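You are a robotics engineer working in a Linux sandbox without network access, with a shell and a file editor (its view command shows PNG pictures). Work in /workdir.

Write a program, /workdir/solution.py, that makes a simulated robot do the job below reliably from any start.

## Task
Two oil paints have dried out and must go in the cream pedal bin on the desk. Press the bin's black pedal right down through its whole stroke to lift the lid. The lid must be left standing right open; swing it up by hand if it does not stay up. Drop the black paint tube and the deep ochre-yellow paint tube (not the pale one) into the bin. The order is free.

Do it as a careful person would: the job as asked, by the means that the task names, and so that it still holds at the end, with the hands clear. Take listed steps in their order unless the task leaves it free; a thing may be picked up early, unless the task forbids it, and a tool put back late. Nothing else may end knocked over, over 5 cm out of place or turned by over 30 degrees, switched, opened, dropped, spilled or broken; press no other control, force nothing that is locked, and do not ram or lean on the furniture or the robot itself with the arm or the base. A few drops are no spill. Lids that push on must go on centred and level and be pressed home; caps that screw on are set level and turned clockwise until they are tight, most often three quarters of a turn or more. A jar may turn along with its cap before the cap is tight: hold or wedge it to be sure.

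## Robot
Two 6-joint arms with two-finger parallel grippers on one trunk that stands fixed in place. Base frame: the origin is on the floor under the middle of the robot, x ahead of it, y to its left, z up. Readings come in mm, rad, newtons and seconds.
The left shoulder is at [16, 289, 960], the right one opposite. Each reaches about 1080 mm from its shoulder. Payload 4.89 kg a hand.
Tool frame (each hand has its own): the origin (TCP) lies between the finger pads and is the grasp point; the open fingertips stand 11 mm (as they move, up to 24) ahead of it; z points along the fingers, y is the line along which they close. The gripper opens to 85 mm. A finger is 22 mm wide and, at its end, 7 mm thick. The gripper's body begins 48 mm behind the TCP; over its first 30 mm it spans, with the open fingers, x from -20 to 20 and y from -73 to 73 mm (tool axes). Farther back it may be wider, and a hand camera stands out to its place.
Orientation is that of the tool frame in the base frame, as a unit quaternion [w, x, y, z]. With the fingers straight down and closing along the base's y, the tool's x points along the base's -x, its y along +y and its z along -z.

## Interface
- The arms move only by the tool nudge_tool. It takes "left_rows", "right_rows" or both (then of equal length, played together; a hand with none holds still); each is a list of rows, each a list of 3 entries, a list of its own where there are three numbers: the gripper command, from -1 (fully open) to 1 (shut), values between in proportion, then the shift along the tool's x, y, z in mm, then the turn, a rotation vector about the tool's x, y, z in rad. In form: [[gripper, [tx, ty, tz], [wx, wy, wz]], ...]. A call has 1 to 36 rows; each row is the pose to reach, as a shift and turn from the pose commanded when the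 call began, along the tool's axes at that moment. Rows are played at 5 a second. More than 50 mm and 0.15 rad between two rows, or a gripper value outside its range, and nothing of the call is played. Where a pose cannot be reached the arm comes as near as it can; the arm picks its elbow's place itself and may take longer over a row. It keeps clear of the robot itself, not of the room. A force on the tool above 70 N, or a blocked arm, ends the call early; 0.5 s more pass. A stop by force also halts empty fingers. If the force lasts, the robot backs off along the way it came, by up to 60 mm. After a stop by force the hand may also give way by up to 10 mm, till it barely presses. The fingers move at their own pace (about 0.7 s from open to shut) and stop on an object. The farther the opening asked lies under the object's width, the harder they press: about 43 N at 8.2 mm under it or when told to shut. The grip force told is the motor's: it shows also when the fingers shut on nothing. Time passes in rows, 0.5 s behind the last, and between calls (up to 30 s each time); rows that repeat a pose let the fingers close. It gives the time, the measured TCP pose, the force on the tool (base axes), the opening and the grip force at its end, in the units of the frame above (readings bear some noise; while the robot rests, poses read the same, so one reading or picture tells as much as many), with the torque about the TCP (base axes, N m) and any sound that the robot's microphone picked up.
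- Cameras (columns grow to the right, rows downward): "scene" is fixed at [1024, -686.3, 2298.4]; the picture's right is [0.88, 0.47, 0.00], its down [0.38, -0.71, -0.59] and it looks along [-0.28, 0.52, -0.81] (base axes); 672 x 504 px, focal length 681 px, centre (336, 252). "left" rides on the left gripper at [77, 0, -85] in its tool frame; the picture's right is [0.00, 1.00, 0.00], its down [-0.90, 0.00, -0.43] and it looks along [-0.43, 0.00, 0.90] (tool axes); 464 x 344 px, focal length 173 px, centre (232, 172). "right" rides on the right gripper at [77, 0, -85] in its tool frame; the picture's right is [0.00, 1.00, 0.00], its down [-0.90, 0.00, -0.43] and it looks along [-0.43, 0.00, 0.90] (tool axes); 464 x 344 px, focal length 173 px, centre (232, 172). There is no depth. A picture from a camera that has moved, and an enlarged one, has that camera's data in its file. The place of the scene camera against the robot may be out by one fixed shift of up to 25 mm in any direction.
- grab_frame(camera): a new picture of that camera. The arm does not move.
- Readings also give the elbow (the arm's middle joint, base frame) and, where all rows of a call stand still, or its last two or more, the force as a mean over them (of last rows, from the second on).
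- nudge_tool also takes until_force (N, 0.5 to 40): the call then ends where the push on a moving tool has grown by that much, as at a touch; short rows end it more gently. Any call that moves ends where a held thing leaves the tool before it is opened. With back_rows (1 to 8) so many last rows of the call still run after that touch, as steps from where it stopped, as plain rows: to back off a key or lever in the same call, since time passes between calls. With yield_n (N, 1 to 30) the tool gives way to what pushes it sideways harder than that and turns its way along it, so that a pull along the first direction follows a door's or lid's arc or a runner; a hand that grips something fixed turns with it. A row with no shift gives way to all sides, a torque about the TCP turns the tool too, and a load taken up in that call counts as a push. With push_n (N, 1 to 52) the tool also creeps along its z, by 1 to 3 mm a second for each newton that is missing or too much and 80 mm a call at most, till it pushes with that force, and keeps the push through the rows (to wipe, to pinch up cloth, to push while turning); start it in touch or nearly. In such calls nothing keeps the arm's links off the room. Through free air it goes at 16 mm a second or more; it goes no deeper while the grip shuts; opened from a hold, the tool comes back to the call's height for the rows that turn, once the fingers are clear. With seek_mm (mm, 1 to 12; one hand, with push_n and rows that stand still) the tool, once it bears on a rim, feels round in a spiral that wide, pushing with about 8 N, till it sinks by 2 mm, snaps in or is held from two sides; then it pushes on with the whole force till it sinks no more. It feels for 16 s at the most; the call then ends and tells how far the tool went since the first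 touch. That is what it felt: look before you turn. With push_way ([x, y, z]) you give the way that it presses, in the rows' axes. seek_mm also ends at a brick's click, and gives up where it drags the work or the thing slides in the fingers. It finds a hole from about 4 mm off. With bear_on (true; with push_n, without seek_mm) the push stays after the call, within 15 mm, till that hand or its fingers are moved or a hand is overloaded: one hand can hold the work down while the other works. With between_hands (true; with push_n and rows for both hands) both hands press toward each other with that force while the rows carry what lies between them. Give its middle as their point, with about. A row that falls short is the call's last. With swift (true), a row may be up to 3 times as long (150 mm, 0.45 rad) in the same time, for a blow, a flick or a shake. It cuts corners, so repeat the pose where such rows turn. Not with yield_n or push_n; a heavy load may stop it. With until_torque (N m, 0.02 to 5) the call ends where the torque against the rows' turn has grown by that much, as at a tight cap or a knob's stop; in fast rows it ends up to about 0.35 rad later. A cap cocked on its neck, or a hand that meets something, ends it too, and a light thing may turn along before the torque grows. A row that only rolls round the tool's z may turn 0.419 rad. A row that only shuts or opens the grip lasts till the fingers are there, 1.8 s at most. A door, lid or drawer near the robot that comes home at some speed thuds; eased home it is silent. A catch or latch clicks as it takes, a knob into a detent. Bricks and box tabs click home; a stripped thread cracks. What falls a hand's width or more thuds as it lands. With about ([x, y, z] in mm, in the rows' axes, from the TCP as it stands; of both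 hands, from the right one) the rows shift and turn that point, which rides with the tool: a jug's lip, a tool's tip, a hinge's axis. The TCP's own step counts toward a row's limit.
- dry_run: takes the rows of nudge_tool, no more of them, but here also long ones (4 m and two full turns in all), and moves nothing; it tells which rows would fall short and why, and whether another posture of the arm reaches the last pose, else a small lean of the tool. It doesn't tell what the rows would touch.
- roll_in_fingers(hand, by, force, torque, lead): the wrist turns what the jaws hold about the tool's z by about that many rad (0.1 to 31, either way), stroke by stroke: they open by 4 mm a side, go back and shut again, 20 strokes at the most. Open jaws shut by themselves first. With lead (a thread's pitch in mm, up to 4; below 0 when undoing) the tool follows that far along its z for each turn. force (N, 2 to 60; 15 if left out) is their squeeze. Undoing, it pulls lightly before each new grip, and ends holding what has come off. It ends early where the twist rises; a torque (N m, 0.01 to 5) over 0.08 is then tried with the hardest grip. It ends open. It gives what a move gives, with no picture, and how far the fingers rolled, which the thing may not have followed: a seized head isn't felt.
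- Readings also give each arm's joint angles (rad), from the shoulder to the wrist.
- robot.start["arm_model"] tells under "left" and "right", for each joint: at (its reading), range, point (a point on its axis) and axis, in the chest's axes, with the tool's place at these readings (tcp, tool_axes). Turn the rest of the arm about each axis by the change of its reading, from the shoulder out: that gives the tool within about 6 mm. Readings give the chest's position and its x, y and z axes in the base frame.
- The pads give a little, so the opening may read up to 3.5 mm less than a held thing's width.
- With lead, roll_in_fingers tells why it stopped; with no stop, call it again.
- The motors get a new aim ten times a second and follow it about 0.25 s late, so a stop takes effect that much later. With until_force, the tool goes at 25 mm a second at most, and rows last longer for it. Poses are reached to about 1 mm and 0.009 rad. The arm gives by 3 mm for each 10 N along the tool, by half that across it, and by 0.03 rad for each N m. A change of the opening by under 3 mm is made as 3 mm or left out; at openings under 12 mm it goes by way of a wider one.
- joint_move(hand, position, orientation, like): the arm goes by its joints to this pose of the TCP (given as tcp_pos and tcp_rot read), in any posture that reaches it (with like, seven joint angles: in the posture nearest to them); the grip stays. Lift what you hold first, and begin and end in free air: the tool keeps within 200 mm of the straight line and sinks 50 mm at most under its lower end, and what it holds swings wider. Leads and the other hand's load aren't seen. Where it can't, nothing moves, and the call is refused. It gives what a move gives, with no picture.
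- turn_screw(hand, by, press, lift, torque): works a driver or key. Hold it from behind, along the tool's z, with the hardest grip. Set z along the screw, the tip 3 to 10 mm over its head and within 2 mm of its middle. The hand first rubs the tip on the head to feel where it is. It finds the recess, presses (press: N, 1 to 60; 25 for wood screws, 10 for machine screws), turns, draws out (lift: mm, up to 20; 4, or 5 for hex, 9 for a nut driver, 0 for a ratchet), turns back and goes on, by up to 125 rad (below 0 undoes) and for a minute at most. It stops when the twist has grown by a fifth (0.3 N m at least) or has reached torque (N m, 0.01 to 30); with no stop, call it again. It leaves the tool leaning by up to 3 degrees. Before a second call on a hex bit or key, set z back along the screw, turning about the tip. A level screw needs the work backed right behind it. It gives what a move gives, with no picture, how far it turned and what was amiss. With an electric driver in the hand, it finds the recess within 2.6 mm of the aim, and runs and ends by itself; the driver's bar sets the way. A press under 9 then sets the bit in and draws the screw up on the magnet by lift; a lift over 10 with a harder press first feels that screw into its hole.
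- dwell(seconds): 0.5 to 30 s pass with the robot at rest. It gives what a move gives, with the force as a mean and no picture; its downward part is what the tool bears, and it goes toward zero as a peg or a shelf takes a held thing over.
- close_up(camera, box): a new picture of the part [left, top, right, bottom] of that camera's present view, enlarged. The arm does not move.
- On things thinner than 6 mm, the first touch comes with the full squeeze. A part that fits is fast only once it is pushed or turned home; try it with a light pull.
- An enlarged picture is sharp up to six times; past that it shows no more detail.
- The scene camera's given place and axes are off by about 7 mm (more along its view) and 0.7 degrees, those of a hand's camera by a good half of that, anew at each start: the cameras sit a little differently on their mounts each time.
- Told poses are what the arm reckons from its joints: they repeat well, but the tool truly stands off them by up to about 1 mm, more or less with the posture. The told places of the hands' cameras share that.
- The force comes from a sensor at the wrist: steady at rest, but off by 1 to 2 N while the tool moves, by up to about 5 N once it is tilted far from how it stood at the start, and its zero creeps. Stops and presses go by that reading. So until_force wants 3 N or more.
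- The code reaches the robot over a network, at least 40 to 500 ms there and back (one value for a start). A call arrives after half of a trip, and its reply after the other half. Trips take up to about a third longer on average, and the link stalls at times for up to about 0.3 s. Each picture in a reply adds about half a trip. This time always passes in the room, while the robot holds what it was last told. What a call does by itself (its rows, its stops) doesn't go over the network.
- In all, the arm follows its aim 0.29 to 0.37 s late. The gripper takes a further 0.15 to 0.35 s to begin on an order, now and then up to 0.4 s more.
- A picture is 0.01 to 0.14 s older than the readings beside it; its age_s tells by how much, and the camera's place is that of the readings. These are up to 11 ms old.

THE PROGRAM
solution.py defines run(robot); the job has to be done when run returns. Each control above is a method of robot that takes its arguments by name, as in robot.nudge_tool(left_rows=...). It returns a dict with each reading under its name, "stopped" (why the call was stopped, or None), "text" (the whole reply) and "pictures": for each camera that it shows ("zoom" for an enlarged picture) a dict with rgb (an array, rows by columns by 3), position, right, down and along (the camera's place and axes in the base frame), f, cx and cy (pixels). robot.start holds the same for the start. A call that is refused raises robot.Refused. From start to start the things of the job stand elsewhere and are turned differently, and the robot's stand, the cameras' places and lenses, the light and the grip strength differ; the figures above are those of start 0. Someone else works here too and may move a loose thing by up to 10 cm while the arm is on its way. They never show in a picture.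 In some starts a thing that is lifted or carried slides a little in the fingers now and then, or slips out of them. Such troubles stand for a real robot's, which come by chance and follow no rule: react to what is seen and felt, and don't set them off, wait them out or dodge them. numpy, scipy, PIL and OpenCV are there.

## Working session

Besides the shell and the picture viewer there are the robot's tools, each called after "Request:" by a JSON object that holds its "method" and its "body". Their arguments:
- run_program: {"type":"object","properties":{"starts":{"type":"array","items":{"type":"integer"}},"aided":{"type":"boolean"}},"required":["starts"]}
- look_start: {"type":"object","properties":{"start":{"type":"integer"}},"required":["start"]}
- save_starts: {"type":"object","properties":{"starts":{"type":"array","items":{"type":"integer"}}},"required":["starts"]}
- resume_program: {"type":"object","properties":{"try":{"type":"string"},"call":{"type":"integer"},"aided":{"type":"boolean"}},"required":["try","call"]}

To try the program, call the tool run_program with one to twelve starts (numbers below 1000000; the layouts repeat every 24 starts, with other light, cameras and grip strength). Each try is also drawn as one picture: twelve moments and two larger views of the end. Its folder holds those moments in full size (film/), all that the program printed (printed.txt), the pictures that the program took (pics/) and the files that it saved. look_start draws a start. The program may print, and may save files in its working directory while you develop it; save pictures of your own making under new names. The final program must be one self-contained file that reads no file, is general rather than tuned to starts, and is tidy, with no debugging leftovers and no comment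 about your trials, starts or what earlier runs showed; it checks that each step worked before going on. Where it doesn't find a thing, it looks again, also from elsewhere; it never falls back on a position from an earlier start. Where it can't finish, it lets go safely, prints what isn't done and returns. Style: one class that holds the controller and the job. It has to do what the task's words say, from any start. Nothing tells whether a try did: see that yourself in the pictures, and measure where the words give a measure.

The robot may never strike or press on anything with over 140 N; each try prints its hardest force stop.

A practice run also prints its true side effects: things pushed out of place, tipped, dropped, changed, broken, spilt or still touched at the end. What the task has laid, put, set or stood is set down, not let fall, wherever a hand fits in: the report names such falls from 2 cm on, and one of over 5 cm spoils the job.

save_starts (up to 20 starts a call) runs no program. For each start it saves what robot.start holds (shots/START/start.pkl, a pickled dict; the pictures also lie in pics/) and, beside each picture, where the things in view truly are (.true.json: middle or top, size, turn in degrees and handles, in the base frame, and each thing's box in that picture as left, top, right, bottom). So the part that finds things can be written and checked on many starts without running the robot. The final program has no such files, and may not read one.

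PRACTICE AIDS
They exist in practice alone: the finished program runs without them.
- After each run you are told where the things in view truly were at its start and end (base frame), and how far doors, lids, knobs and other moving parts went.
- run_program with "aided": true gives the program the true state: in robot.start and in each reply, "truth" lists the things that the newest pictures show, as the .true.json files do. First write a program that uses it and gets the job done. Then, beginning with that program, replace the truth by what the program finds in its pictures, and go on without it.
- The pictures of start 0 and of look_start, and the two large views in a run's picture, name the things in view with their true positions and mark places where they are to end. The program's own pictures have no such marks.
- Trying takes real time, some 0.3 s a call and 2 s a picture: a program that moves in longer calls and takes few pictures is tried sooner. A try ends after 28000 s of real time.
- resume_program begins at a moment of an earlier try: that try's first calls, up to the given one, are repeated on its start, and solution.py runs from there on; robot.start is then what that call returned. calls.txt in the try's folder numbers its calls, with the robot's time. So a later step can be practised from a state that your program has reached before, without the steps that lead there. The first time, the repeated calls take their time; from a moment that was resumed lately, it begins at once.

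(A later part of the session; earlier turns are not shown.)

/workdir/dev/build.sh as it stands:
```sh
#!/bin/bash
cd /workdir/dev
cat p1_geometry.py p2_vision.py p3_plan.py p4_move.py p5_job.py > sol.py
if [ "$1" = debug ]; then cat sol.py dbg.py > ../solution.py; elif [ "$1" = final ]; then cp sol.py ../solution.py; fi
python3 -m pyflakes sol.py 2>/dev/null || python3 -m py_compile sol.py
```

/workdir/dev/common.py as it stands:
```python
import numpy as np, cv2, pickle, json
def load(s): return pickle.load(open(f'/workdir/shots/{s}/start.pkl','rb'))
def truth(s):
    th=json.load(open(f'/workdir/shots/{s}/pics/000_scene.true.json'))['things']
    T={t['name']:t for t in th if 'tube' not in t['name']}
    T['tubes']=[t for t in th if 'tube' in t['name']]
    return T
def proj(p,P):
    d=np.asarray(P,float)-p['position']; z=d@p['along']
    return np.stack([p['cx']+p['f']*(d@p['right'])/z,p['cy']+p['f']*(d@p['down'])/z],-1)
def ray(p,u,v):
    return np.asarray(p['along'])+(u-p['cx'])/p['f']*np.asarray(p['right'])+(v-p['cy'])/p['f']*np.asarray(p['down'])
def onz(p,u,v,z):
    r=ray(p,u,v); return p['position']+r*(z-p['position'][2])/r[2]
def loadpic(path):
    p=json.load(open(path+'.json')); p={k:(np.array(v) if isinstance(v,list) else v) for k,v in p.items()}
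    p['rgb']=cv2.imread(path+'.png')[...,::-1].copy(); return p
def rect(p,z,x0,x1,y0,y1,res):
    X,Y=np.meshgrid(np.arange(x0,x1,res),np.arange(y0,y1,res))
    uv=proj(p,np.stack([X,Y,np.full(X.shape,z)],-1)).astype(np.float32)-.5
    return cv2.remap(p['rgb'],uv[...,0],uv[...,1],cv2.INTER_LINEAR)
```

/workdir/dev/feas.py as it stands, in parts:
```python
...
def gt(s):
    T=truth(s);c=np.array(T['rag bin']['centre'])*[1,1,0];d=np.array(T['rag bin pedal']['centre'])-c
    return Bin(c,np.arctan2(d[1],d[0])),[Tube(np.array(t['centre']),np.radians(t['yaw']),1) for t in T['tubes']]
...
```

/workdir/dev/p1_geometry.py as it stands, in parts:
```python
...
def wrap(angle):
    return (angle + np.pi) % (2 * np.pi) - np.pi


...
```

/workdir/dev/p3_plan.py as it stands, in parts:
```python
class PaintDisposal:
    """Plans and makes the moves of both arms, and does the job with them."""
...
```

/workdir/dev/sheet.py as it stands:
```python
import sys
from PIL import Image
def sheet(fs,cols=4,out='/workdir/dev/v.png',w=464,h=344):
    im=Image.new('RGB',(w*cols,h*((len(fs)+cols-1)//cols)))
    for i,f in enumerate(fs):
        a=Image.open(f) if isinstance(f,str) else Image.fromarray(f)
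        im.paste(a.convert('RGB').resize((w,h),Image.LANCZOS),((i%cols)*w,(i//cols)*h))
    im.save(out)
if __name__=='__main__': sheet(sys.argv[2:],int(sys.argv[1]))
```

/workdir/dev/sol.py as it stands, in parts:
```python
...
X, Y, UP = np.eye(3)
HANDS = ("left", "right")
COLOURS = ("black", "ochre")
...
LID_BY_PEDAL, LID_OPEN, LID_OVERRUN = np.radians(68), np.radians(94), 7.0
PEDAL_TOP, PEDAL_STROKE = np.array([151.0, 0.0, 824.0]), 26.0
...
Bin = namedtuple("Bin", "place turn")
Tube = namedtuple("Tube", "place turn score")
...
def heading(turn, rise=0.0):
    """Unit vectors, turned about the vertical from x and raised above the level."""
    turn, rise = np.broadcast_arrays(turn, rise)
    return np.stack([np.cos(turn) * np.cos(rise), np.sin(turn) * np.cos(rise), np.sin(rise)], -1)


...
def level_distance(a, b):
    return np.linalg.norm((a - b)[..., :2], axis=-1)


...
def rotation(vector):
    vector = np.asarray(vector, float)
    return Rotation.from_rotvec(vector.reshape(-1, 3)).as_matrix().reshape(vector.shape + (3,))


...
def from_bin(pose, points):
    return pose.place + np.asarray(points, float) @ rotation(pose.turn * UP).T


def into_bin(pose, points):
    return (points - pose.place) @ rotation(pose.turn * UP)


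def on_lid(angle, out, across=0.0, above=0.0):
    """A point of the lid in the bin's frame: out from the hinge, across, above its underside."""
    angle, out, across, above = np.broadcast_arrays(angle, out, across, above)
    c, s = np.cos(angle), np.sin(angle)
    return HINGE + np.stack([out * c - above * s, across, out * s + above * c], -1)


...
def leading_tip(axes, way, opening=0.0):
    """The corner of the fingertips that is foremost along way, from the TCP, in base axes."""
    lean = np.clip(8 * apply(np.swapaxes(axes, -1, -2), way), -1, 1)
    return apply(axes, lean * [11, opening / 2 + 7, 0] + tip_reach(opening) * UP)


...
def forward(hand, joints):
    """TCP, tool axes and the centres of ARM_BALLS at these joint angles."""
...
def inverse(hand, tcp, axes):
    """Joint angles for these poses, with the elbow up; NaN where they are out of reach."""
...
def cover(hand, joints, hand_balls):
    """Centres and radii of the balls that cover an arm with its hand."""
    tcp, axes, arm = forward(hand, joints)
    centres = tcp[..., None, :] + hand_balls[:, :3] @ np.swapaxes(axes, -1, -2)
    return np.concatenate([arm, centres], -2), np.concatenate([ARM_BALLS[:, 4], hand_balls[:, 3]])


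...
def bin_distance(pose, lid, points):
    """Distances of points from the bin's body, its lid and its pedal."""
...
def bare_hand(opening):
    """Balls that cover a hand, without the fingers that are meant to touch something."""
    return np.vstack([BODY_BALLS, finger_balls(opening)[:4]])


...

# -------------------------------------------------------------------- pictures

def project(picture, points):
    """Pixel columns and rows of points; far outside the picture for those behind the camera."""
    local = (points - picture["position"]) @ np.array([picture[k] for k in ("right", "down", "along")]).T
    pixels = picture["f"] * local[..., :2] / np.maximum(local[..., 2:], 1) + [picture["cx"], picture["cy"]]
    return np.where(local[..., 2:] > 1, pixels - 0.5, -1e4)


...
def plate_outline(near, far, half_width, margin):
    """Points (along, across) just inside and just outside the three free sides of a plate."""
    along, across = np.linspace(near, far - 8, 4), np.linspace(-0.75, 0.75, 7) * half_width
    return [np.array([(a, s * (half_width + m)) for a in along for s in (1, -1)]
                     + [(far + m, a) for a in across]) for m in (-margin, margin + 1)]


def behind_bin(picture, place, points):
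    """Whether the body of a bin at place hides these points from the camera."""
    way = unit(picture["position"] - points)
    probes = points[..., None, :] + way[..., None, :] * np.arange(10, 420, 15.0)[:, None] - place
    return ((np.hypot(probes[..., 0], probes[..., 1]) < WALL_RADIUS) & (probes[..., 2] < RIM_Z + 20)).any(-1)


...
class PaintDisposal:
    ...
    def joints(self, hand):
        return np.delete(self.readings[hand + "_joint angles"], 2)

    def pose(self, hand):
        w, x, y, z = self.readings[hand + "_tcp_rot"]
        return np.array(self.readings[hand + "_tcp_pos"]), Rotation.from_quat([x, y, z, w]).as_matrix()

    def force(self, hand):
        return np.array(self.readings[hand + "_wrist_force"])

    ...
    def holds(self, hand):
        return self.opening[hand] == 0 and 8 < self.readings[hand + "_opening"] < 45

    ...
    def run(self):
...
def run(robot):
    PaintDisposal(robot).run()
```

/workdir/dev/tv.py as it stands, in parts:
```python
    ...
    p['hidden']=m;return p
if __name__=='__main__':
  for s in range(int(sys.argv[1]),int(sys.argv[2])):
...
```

```bash
cd /workdir/dev; cat > mock.py <<'EOF'
import sys,time,numpy as np
from common import load,truth
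import sol
from sol import *
def gt(s):
    T=truth(s);c=np.array(T['rag bin']['centre'])*[1,1,0];d=np.array(T['rag bin pedal']['centre'])-c
    tb=sorted([Tube(np.array([*t['centre'][:2],789.]),np.radians(t['yaw']),1) for t in T['tubes']],key=lambda t:-t.place[1])
    return Bin(c,np.arctan2(d[1],d[0])),dict(zip(COLOURS,tb))
class Mock:
    class Refused(Exception):pass
    def __init__(s,n,seed=0,jit=0):
        s.rng=np.random.default_rng(seed);s.d=load(n);s.bin,s.tubes=gt(n);s.lid=0.;s.t=0;s.calls=0;s.pics=0
        if jit:
            s.bin=Bin(s.bin.place+s.rng.uniform(-30,30,3)*[1,1,0],s.bin.turn+s.rng.uniform(-.2,.2))
            for c,t in s.tubes.items():
                while 1:
                    p=t.place+s.rng.uniform(-jit,jit,3)*[1,1,0]
                    if level_distance(p,s.bin.place)>200:break
                s.tubes[c]=Tube(p,s.rng.uniform(-3.2,3.2),1)
        s.q={h:np.delete(s.d[h+'_joint angles'],2) for h in HANDS};s.aim={h:forward(h,s.q[h])[:2] for h in HANDS}
        s.op=dict.fromkeys(HANDS,85.);s.F={h:np.zeros(3) for h in HANDS};s.held={};s.inbin=[];s.start=s.read(None);s.far=0;s.gap=1e9;s.pressed=False;s.notes=[]
    def read(s,stop):
        r={'stopped':stop,'time_s':s.t}
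        for h in HANDS:
            p,R,_=forward(h,s.q[h]);x,y,z,w=Rotation.from_matrix(R).as_quat()
            r.update({h+'_tcp_pos':list(p),h+'_tcp_rot':[w,x,y,z],h+'_joint angles':list(np.insert(s.q[h],2,0)),h+'_opening':s.op[h],h+'_wrist_force':list(s.F[h])})
        return r
    def grab_frame(s,camera):
        s.pics+=1;s.t+=.3;p=dict(s.d['pictures'][camera])
        if camera!='scene':
            t,R,_=forward(camera,s.q[camera]);p.update(position=t+R@[77,0,-85],right=R@[0,1,0],down=R@[-.9,0,-.43],along=R@[-.43,0,.9])
        p['cam']=camera
        return {'pictures':{camera:p}}
    def nudge_tool(s,left_rows=None,right_rows=None,until_force=None,**kw):
        h='left' if left_rows else 'right';rows=left_rows or right_rows;s.calls+=1
        assert 1<=len(rows)<=36
        S=np.array([[0,0,0]]+[r[1] for r in rows],float);W=np.array([[0,0,0]]+[r[2] for r in rows],float)
        if np.linalg.norm(np.diff(S,axis=0),axis=1).max()>50 or np.linalg.norm(np.diff(W,axis=0),axis=1).max()>.15: s.notes.append('refused');raise s.Refused('too long')
        p0,R0=s.aim[h];stop=None;want=(1-rows[-1][0])/2*85
        if want>40 and h in s.held:
            c=s.held.pop(h);assert level_distance(p0,s.bin.place)<110;s.inbin.append(c)
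        if want<1 and s.op[h]>40:
            for c,t in list(s.tubes.items()):
                if np.linalg.norm(t.place-p0)<50:s.held[h]=c;del s.tubes[c]
        s.op[h]=28. if h in s.held else want
        for sh,w in zip(S[1:],W[1:]):
            p,R=p0+R0@sh,R0@rotation(w);s.aim[h]=p,R;s.t+=.2
            tip=into_bin(s.bin,p+leading_tip(R,-UP));s.F[h]=np.zeros(3)
            if abs(tip[0]-151)<24 and abs(tip[1])<47 and tip[2]<824:
                d=824-tip[2];F=min(d*3,8)+max(d-29,0)*3.3;s.F[h]=F*UP;p=p+F*.3*UP
                if d>26:s.pressed=True
                if until_force and F>until_force:stop='force';p=p0+R0@sh+(d-.3)*UP;s.aim[h]=p,R;s.F[h]*=0
            lo,hi=sol.JOINT_LOW,sol.JOINT_HIGH;sol.JOINT_LOW,sol.JOINT_HIGH=lo-.13,hi+.13
            q=inverse(h,p,R);sol.JOINT_LOW,sol.JOINT_HIGH=lo,hi
            if np.isnan(q).any():s.notes.append('short');continue
            if abs(q-s.q[h]).max()>.6:s.notes.append('jump')
            s.q[h]=q
            c,r=cover(h,q,bare_hand(s.op[h]));s.gap=min(s.gap,(bin_distance(s.bin,0,c)[0]-r).min());s.far=max(s.far,(c[:,0]+r).max())
            if until_force and p[2]>1200 and into_bin(s.bin,p)[0]<-60:s.lid=LID_OPEN
            if stop:break
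        s.t+=.8
        return s.read(stop)
def vis(p,P):
    u=project(p,P);H,W=p['rgb'].shape[:2]
    return 5<u[0]<W-5 and 5<u[1]<H-5 and not p['hidden'][int(u[1]),int(u[0])]
def patch(m):
    N=lambda p:m.rng.normal(size=3)*[1,1,0]*(12 if p['cam']=='scene' else 2.5)
    sol.locate_bin=lambda p,near=None,reach=0,edges=0,free_height=False:(m.bin.place+N(p)*(near is None or p['cam']!='scene'),.7)
    sol.locate_pedal=lambda p,pl,shut=True:(m.bin.turn+m.rng.normal()*.015,.6 if vis(p,from_bin(m.bin,PEDAL_TOP+15*X)) and not behind_bin(p,m.bin.place,from_bin(m.bin,PEDAL_TOP+10*X)) else .1)
    sol.lid_scores=lambda p,b,a:1-abs(a-m.lid)
    def lt(p,c,mid,reach,cell,turns):
        t=m.tubes.get(c)
        return [Tube(t.place+N(p),t.turn+m.rng.normal()*.05,.7)] if t and (abs(t.place-mid)[:2]<reach).all() and vis(p,t.place) else []
    sol.locate_tubes=lt
    sol.count_in_bin=lambda p,b,c:.7*(c in m.inbin)
if __name__=='__main__':
    jit=float(sys.argv[3]) if len(sys.argv)>3 else 0
    for n in range(int(sys.argv[1]),int(sys.argv[2])):
        m=Mock(n%24,n,jit);patch(m);t=time.time();sol.run(m)
        print(n,'OK ' if m.pressed and m.lid>1.6 and len(m.inbin)==2 else 'FAIL',m.inbin,'sim %.0f calls %d pics %d gap %.0f far %.0f cpu %.1f'%(m.t,m.calls,m.pics,m.gap,m.far,time.time()-t),set(m.notes) or '',flush=True)
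EOF
export OMP_NUM_THREADS=1; python3 mock.py 0 24
```

```text
0 OK  ['black', 'ochre'] sim 99 calls 35 pics 15 gap 29 far 1065 cpu 2.9 
1 OK  ['black', 'ochre'] sim 113 calls 40 pics 15 gap 28 far 983 cpu 2.7 
2 OK  ['black', 'ochre'] sim 101 calls 38 pics 15 gap 29 far 1049 cpu 2.1 
3 OK  ['black', 'ochre'] sim 100 calls 37 pics 15 gap 30 far 1041 cpu 2.3 
4 OK  ['black', 'ochre'] sim 102 calls 38 pics 15 gap 26 far 995 cpu 2.9 
5 OK  ['black', 'ochre'] sim 95 calls 35 pics 15 gap 31 far 1050 cpu 1.9 
6 OK  ['black', 'ochre'] sim 99 calls 37 pics 15 gap 28 far 1006 cpu 2.1 
7 OK  ['black', 'ochre'] sim 111 calls 38 pics 16 gap 28 far 1067 cpu 2.9 
8 OK  ['black', 'ochre'] sim 106 calls 37 pics 15 gap 27 far 1010 cpu 2.1 
9 OK  ['black', 'ochre'] sim 103 calls 37 pics 16 gap 26 far 1054 cpu 2.2 
10 OK  ['black', 'ochre'] sim 104 calls 38 pics 15 gap 30 far 912 cpu 2.4 
11 OK  ['black', 'ochre'] sim 102 calls 37 pics 15 gap 26 far 1059 cpu 1.6 
12 OK  ['black', 'ochre'] sim 106 calls 37 pics 16 gap 28 far 972 cpu 2.8 
13 OK  ['black', 'ochre'] sim 112 calls 39 pics 15 gap 30 far 924 cpu 2.5 
14 OK  ['black', 'ochre'] sim 101 calls 38 pics 15 gap 31 far 886 cpu 2.4 
15 OK  ['black', 'ochre'] sim 111 calls 39 pics 15 gap 30 far 913 cpu 2.5 
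16 OK  ['black', 'ochre'] sim 110 calls 39 pics 15 gap 30 far 959 cpu 2.6 
17 OK  ['black', 'ochre'] sim 112 calls 39 pics 16 gap 20 far 913 cpu 3.1 
18 OK  ['black', 'ochre'] sim 108 calls 39 pics 15 gap 26 far 1091 cpu 2.3 
19 OK  ['black', 'ochre'] sim 105 calls 37 pics 15 gap 28 far 976 cpu 2.9 
20 OK  ['black', 'ochre'] sim 103 calls 36 pics 15 gap 28 far 963 cpu 1.9 
21 OK  ['black', 'ochre'] sim 97 calls 37 pics 15 gap 25 far 1012 cpu 2.2 
22 OK  ['black', 'ochre'] sim 103 calls 37 pics 15 gap 33 far 1007 cpu 2.8 
23 OK  ['black', 'ochre'] sim 98 calls 36 pics 15 gap 30 far 1052 cpu 2.6 
```

```bash
cd /workdir/dev; cat > dbg.py <<'EOF'


# ======== development logging ========
import pickle, time, traceback
_LOG = open("log.txt", "w")
def _log(*a):
    print(*a, file=_LOG, flush=True)
def _r(v, n=0):
    return np.round(np.asarray(v, float), n).tolist()
class _Spy:
    def __init__(s, robot):
        s.r = robot; s.start = robot.start; s.Refused = robot.Refused; s.truth = robot.start.get("truth"); s.n = 0
    def __getattr__(s, name):
        def call(**kw):
            s.n += 1
            out = getattr(s.r, name)(**kw)
            if out.get("truth"): s.truth = out["truth"]
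            if name == "nudge_tool":
                h = "left" if "left_rows" in kw else "right"
                snd = [l for l in out["text"].splitlines() if "sound" in l.lower() or "heard" in l.lower()]
                _log(f"  #{s.n} t{out['time_s']} {h[0]} rows{len(kw[h+'_rows'])} p{_r(out[h+'_tcp_pos'],1)} F{out[h+'_wrist_force']} o{out[h+'_opening']}", out["stopped"] or "", *snd)
            return out
        return call
    def things(s):
        t = s.truth or []
        return t.get("things", t) if isinstance(t, dict) else t
def _wrap(name, show):
    f = globals()[name]
    def g(*a, **k):
        t = time.process_time(); out = f(*a, **k)
        _log(f"    {name} {show(out, *a)} cpu{time.process_time()-t:.1f}")
        return out
    globals()[name] = g
_wrap("locate_bin", lambda o, *a: f"{_r(o[0])} fit {o[1]:.2f}")
_wrap("locate_pedal", lambda o, *a: f"{np.degrees(o[0]):.1f} fit {o[1]:.2f}")
_wrap("lid_scores", lambda o, *a: f"{o.argmax()} {o.max():.2f} shut {o[:6].max():.2f} open {o[88:].max():.2f}")
_wrap("locate_tubes", lambda o, *a: a[1] + " " + " ".join(f"{_r(t.place[:2])} {np.degrees(wrap(t.turn)):.0f} {t.score:.2f};" for t in o[:2]))
def _method(name):
    f = getattr(PaintDisposal, name)
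    def g(self, *a, **k):
        _log(name, *[x for x in a if isinstance(x, str)], *[x.hand for x in a if isinstance(x, Stroke)])
        try: return f(self, *a, **k)
        except RuntimeError as e:
            _log("!!", name, e); raise
    setattr(PaintDisposal, name, g)
for _n in ("survey_bin", "press_pedal", "push_lid", "release_pedal", "find_tube", "pick_up", "drop_in", "recover"):
    _method(_n)
_look = PaintDisposal.look
def _spy_look(self, camera, *a, **k):
    p = _look(self, camera, *a, **k); th = self.robot.things()
    _log(f"  #{self.robot.n} look {camera} |", *[f"{t['name'][-4:]}{_r(t['centre'])}{t.get('yaw','')} {t.get('now','')}" for t in th if 'desk' not in t['name']])
    pickle.dump(dict(p, rgb=cv2.imencode(".png", p["rgb"])[1], hidden=np.packbits(p["hidden"]), camera=camera, truth=th, lid=self.lid,
                     bin=self.bin and tuple(self.bin), readings={k: v for k, v in self.readings.items() if k.startswith(("left_", "right_"))}),
                open(f"look{self.robot.n:03d}.pkl", "wb"))
    return p
PaintDisposal.look = _spy_look
def run(robot):
    try:
        PaintDisposal(_Spy(robot)).run()
    except Exception:
        _log(traceback.format_exc()); raise
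EOF
./build.sh debug
```

```text
(no output)
```

Request:
{"method": "run_program", "body": {"starts": [0,9], "aided": true}}

```text
start 0: the program ran to its end; ended at 46 s after 28 calls; force stops 0; side effects: none; picture: runs/009_start0/film.png
truly, at the start (base frame, mm): rag bin pedal middle [660.0, 50.0, 819.0], turned to -0.0 degrees (shut 0.0, open 6.0); rag bin lid middle [809.0, 50.0, 1143.0], turned to -0.0 degrees (shut 0.0, open 94.0); oil paint tube middle [1004.0, 254.0, 792.0], turned 88.0 degrees; rag bin middle [810.0, 50.0, 952.0], turned -90.0 degrees; oil paint tube middle [842.0, -187.0, 792.0], turned -162.0 degrees
truly, at the end (base frame, mm): rag bin pedal middle [660.0, 50.0, 819.0], turned to -0.0 degrees (shut 0.0, open 6.0); rag bin lid middle [809.0, 50.0, 1143.0], turned to -0.0 degrees (shut 0.0, open 94.0); oil paint tube middle [1004.0, 254.0, 792.0], turned 88.0 degrees; rag bin middle [810.0, 50.0, 952.0], turned -90.0 degrees; oil paint tube middle [842.0, -187.0, 792.0], turned -162.0 degrees
truly, parts that move: rag bin pedal turns from 0 (shut) to 6 (open) degrees: -0 at the start, -0 to -0 on the way, -0 at the end; rag bin lid turns from 0 (shut) to 94 (open) degrees: -0 at the start, -0 to -0 on the way, -0 at the end; desk first upper drawer slides from 0 (shut) to 336 (open) mm: 0 at the start, 0 to 0 on the way, 0 at the end; desk first lower drawer slides from 0 (shut) to 336 (open) mm: 0 at the start, 0 to 0 on the way, 0 at the end
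Trying again: the pedal is not under the hand.
Trying again: the pedal is not under the hand.
Trying again: the pedal is not under the hand.
Trying again: the pedal is not under the hand.

start 9: the program ran to its end; ended at 42 s after 24 calls; force stops 0; side effects: none; picture: runs/009_start9/film.png
truly, at the start (base frame, mm): rag bin pedal middle [458.0, 662.0, 819.0], turned to -0.0 degrees (shut 0.0, open 6.0); rag bin lid middle [604.0, 634.0, 1143.0], turned to -0.0 degrees (shut 0.0, open 94.0); oil paint tube middle [394.0, 751.0, 792.0], turned -147.0 degrees; rag bin middle [605.0, 634.0, 952.0], turned -101.0 degrees; oil paint tube middle [986.0, 325.0, 792.0], turned 128.0 degrees
truly, at the end (base frame, mm): rag bin pedal middle [458.0, 662.0, 819.0], turned to -0.0 degrees (shut 0.0, open 6.0); rag bin lid middle [604.0, 634.0, 1143.0], turned to -0.0 degrees (shut 0.0, open 94.0); oil paint tube middle [394.0, 751.0, 792.0], turned -147.0 degrees; rag bin middle [605.0, 634.0, 952.0], turned -101.0 degrees; oil paint tube middle [986.0, 325.0, 792.0], turned 128.0 degrees
truly, parts that move: rag bin pedal turns from 0 (shut) to 6 (open) degrees: -0 at the start, -0 to -0 on the way, -0 at the end; rag bin lid turns from 0 (shut) to 94 (open) degrees: -0 at the start, -0 to -0 on the way, -0 at the end; desk first upper drawer slides from 0 (shut) to 336 (open) mm: 0 at the start, 0 to 0 on the way, 0 at the end; desk first lower drawer slides from 0 (shut) to 336 (open) mm: 0 at the start, 0 to 0 on the way, 0 at the end
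Trying again: the pedal is not under the hand.
Trying again: the pedal is not under the hand.
Trying again: the pedal is not under the hand.
Trying again: the bin has been moved.
```

```bash
cd /workdir; ls runs/009_start0; head -24 runs/009_start0/log.txt | cut -c1-220;  head -40 runs/009_start9/log.txt | cut -c1-220
cat > dev/lk.py <<'EOF'
import pickle,glob,cv2,numpy as np
from sol import *
from sheet import sheet
def lk(f):
    p=pickle.load(open(f,'rb'));p['rgb']=cv2.imdecode(p['rgb'],1);H,W=p['rgb'].shape[:2]
    p['hidden']=np.unpackbits(p['hidden'])[:H*W].reshape(H,W)>0;p['bin']=p['bin'] and Bin(*p['bin']);return p
def draw(p,pts=None,k=1):
    im=p['rgb'].copy();c,_=cv2.findContours(p['hidden'].astype(np.uint8),cv2.RETR_LIST,cv2.CHAIN_APPROX_NONE);cv2.drawContours(im,c,-1,(0,255,255),1)
    im=cv2.resize(im,None,fx=k,fy=k,interpolation=cv2.INTER_CUBIC)
    if pts is not None:
        for u in project(p,np.asarray(pts).reshape(-1,3)): cv2.circle(im,tuple(((u+.5)*k).astype(int).tolist()),1,(255,0,0),-1)
    return im
def model(b,lid=None):
    ring=heading(np.linspace(0,2*np.pi,60));P=[124*ring+z*UP for z in (804,1115)]+[np.column_stack([q,np.full(len(q),820.)]) for q in plate_outline(140,174,47,0)[:1]]
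    if lid is not None:P+=[on_lid(lid,125+125*ring[:,0],125*ring[:,1])]
    return from_bin(b,np.vstack(P))
def tbin(p):
    T={t['name']:t for t in p['truth']};c=np.array(T['rag bin']['centre'])*[1,1,0];return Bin(c,np.radians(T['rag bin']['yaw']-90))
if __name__=='__main__':
    import sys
    ims=[]
    for f in sys.argv[2:]:
        ims.append(draw(lk(f)));cv2.putText(ims[-1],f[-20:],(4,14),0,.45,(255,0,255),1)
    sheet(ims,int(sys.argv[1]))
EOF
cd dev; python3 -c "
from lk import *
fs=sorted(glob.glob('../runs/009_start0/look*'))[1:4]+sorted(glob.glob('../runs/009_start9/look*'))[1:4]
sheet([draw(lk(f),model(tbin(lk(f))),2) for f in fs],3,w=640,h=480)"
```

```text
calls.txt
film
film.png
log.txt
look001.pkl
look004.pkl
look005.pkl
look007.pkl
look009.pkl
look011.pkl
look012.pkl
look014.pkl
look016.pkl
look018.pkl
look019.pkl
look021.pkl
look023.pkl
look024.pkl
look026.pkl
look028.pkl
pics
printed.txt
solution.py
  #1 look scene | edal[660.0, 50.0, 819.0] -0.0  lid[809.0, 50.0, 1143.0] -0.0 tube[1004.0, 254.0, 792.0]88.0   bin[810.0, 50.0, 952.0]-90.0  tube[842.0, -187.0, 792.0]-162.0 
    locate_bin [825.0, 58.0, -14.0] fit 0.71 cpu0.3
    locate_pedal -180.0 fit 0.49 cpu0.0
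survey_bin
  #2 t3.6 l rows10 p[375.6, 479.4, 1294.4] F[0.2, 0.4, -0.3] o85.2 
  #3 t6.5 r rows10 p[517.4, 73.6, 1262.4] F[-2.1, 2.0, 1.6] o85.2 
  #4 look right | edal[660.0, 50.0, 819.0] -0.0  lid[809.0, 50.0, 1143.0] -0.0 tube[1004.0, 254.0, 792.0]88.0   bin[810.0, 50.0, 952.0]-90.0  tube[842.0, -187.0, 792.0]-162.0 
    locate_bin [815.0, 52.0, 0.0] fit 0.65 cpu0.0
    locate_pedal 179.5 fit 0.45 cpu0.0
  #5 look scene | edal[660.0, 50.0, 819.0] -0.0  lid[809.0, 50.0, 1143.0] -0.0 tube[1004.0, 254.0, 792.0]88.0   bin[810.0, 50.0, 952.0]-90.0  tube[842.0, -187.0, 792.0]-162.0 
    locate_bin [824.0, 59.0, -17.0] fit 0.71 cpu0.1
    lid_scores 0 0.97 shut 0.97 open 0.14 cpu0.0
    lid_scores 4 1.12 shut 1.12 open 0.31 cpu0.0
press_pedal right
  #6 t10.7 r rows10 p[628.0, 47.5, 923.5] F[-2.4, 1.7, 3.0] o0.0 
  #7 look right | edal[660.0, 50.0, 819.0] -0.0  lid[809.0, 50.0, 1143.0] -0.0 tube[1004.0, 254.0, 792.0]88.0   bin[810.0, 50.0, 952.0]-90.0  tube[842.0, -187.0, 792.0]-162.0 
    locate_bin [833.0, 63.0, 0.0] fit 0.42 cpu0.0
    locate_pedal 167.5 fit 0.10 cpu0.0
!! press_pedal the pedal is not under the hand
recover
survey_bin
  #8 t13.9 r rows10 p[434.2, 47.2, 1175.9] F[-2.7, 2.7, 2.2] o85.2 
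  #9 look right | edal[660.0, 50.0, 819.0] -0.0  lid[809.0, 50.0, 1143.0] -0.0 tube[1004.0, 254.0, 792.0]88.0   bin[810.0, 50.0, 952.0]-90.0  tube[842.0, -187.0, 792.0]-162.0 
    locate_bin [816.0, 52.0, 0.0] fit 0.59 cpu0.0
  #1 look scene | edal[458.0, 662.0, 819.0] -0.0  lid[604.0, 634.0, 1143.0] -0.0 tube[394.0, 751.0, 792.0]-147.0   bin[605.0, 634.0, 952.0]-101.0  tube[986.0, 325.0, 792.0]128.0 
    locate_bin [596.0, 617.0, -34.0] fit 0.34 cpu0.3
    locate_pedal 170.5 fit 0.66 cpu0.0
survey_bin
  #2 t2.9 r rows7 p[394.5, -475.0, 1297.5] F[-0.2, 0.0, -0.5] o85.2 
  #3 t7.2 l rows17 p[288.4, 718.2, 1243.1] F[-0.8, 0.2, -0.1] o85.2 
  #4 look left | edal[458.0, 662.0, 819.0] -0.0  lid[604.0, 634.0, 1143.0] -0.0 tube[394.0, 751.0, 792.0]-147.0   bin[605.0, 634.0, 952.0]-101.0  tube[986.0, 325.0, 792.0]128.0 
    locate_bin [608.0, 630.0, 0.0] fit 0.53 cpu0.0
    locate_pedal 169.0 fit 0.58 cpu0.1
  #5 look scene | edal[458.0, 662.0, 819.0] -0.0  lid[604.0, 634.0, 1143.0] -0.0 tube[394.0, 751.0, 792.0]-147.0   bin[605.0, 634.0, 952.0]-101.0  tube[986.0, 325.0, 792.0]128.0 
    locate_bin [596.0, 618.0, -31.0] fit 0.31 cpu0.1
    lid_scores 0 1.18 shut 1.18 open 0.08 cpu0.0
    lid_scores 2 0.87 shut 0.87 open 0.18 cpu0.0
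press_pedal left
  #6 t12.5 l rows16 p[420.8, 675.0, 922.4] F[-1.3, 0.4, -1.1] o0.0 
  #7 look left | edal[458.0, 662.0, 819.0] -0.0  lid[604.0, 634.0, 1143.0] -0.0 tube[394.0, 751.0, 792.0]-147.0   bin[605.0, 634.0, 952.0]-101.0  tube[986.0, 325.0, 792.0]128.0 
    locate_bin [607.0, 631.0, 0.0] fit 0.53 cpu0.0
    locate_pedal 158.0 fit 0.15 cpu0.0
!! press_pedal the pedal is not under the hand
recover
survey_bin
  #8 t15.9 l rows10 p[297.1, 666.8, 1250.3] F[-0.6, 0.9, -0.9] o84.8 
  #9 look left | edal[458.0, 662.0, 819.0] -0.0  lid[604.0, 634.0, 1143.0] -0.0 tube[394.0, 751.0, 792.0]-147.0   bin[605.0, 634.0, 952.0]-101.0  tube[986.0, 325.0, 792.0]128.0 
    locate_bin [607.0, 632.0, 0.0] fit 0.63 cpu0.0
    locate_pedal 170.0 fit 0.36 cpu0.1
  #10 look scene | edal[458.0, 662.0, 819.0] -0.0  lid[604.0, 634.0, 1143.0] -0.0 tube[394.0, 751.0, 792.0]-147.0   bin[605.0, 634.0, 952.0]-101.0  tube[986.0, 325.0, 792.0]128.0 
    locate_bin [608.0, 630.0, 0.0] fit 0.32 cpu0.1
    lid_scores 0 1.08 shut 1.08 open 0.09 cpu0.0
    lid_scores 2 0.87 shut 0.87 open 0.19 cpu0.0
press_pedal left
  #11 t20.1 l rows10 p[426.5, 687.1, 922.5] F[-1.3, 0.3, 0.4] o0.0 
  #12 look left | edal[458.0, 662.0, 819.0] -0.0  lid[604.0, 634.0, 1143.0] -0.0 tube[394.0, 751.0, 792.0]-147.0   bin[605.0, 634.0, 952.0]-101.0  tube[986.0, 325.0, 792.0]128.0 
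    locate_bin [608.0, 630.0, 0.0] fit 0.53 cpu0.0
    locate_pedal 154.5 fit 0.15 cpu0.0
!! press_pedal the pedal is not under the hand
recover
survey_bin
  #13 t24.0 l rows13 p[286.3, 726.4, 1236.4] F[-0.9, 0.8, -0.9] o85.2 
  #14 look left | edal[458.0, 662.0, 819.0] -0.0  lid[604.0, 634.0, 1143.0] -0.0 tube[394.0, 751.0, 792.0]-147.0   bin[605.0, 634.0, 952.0]-101.0  tube[986.0, 325.0, 792.0]128.0 
    locate_bin [608.0, 630.0, 0.0] fit 0.58 cpu0.0
```

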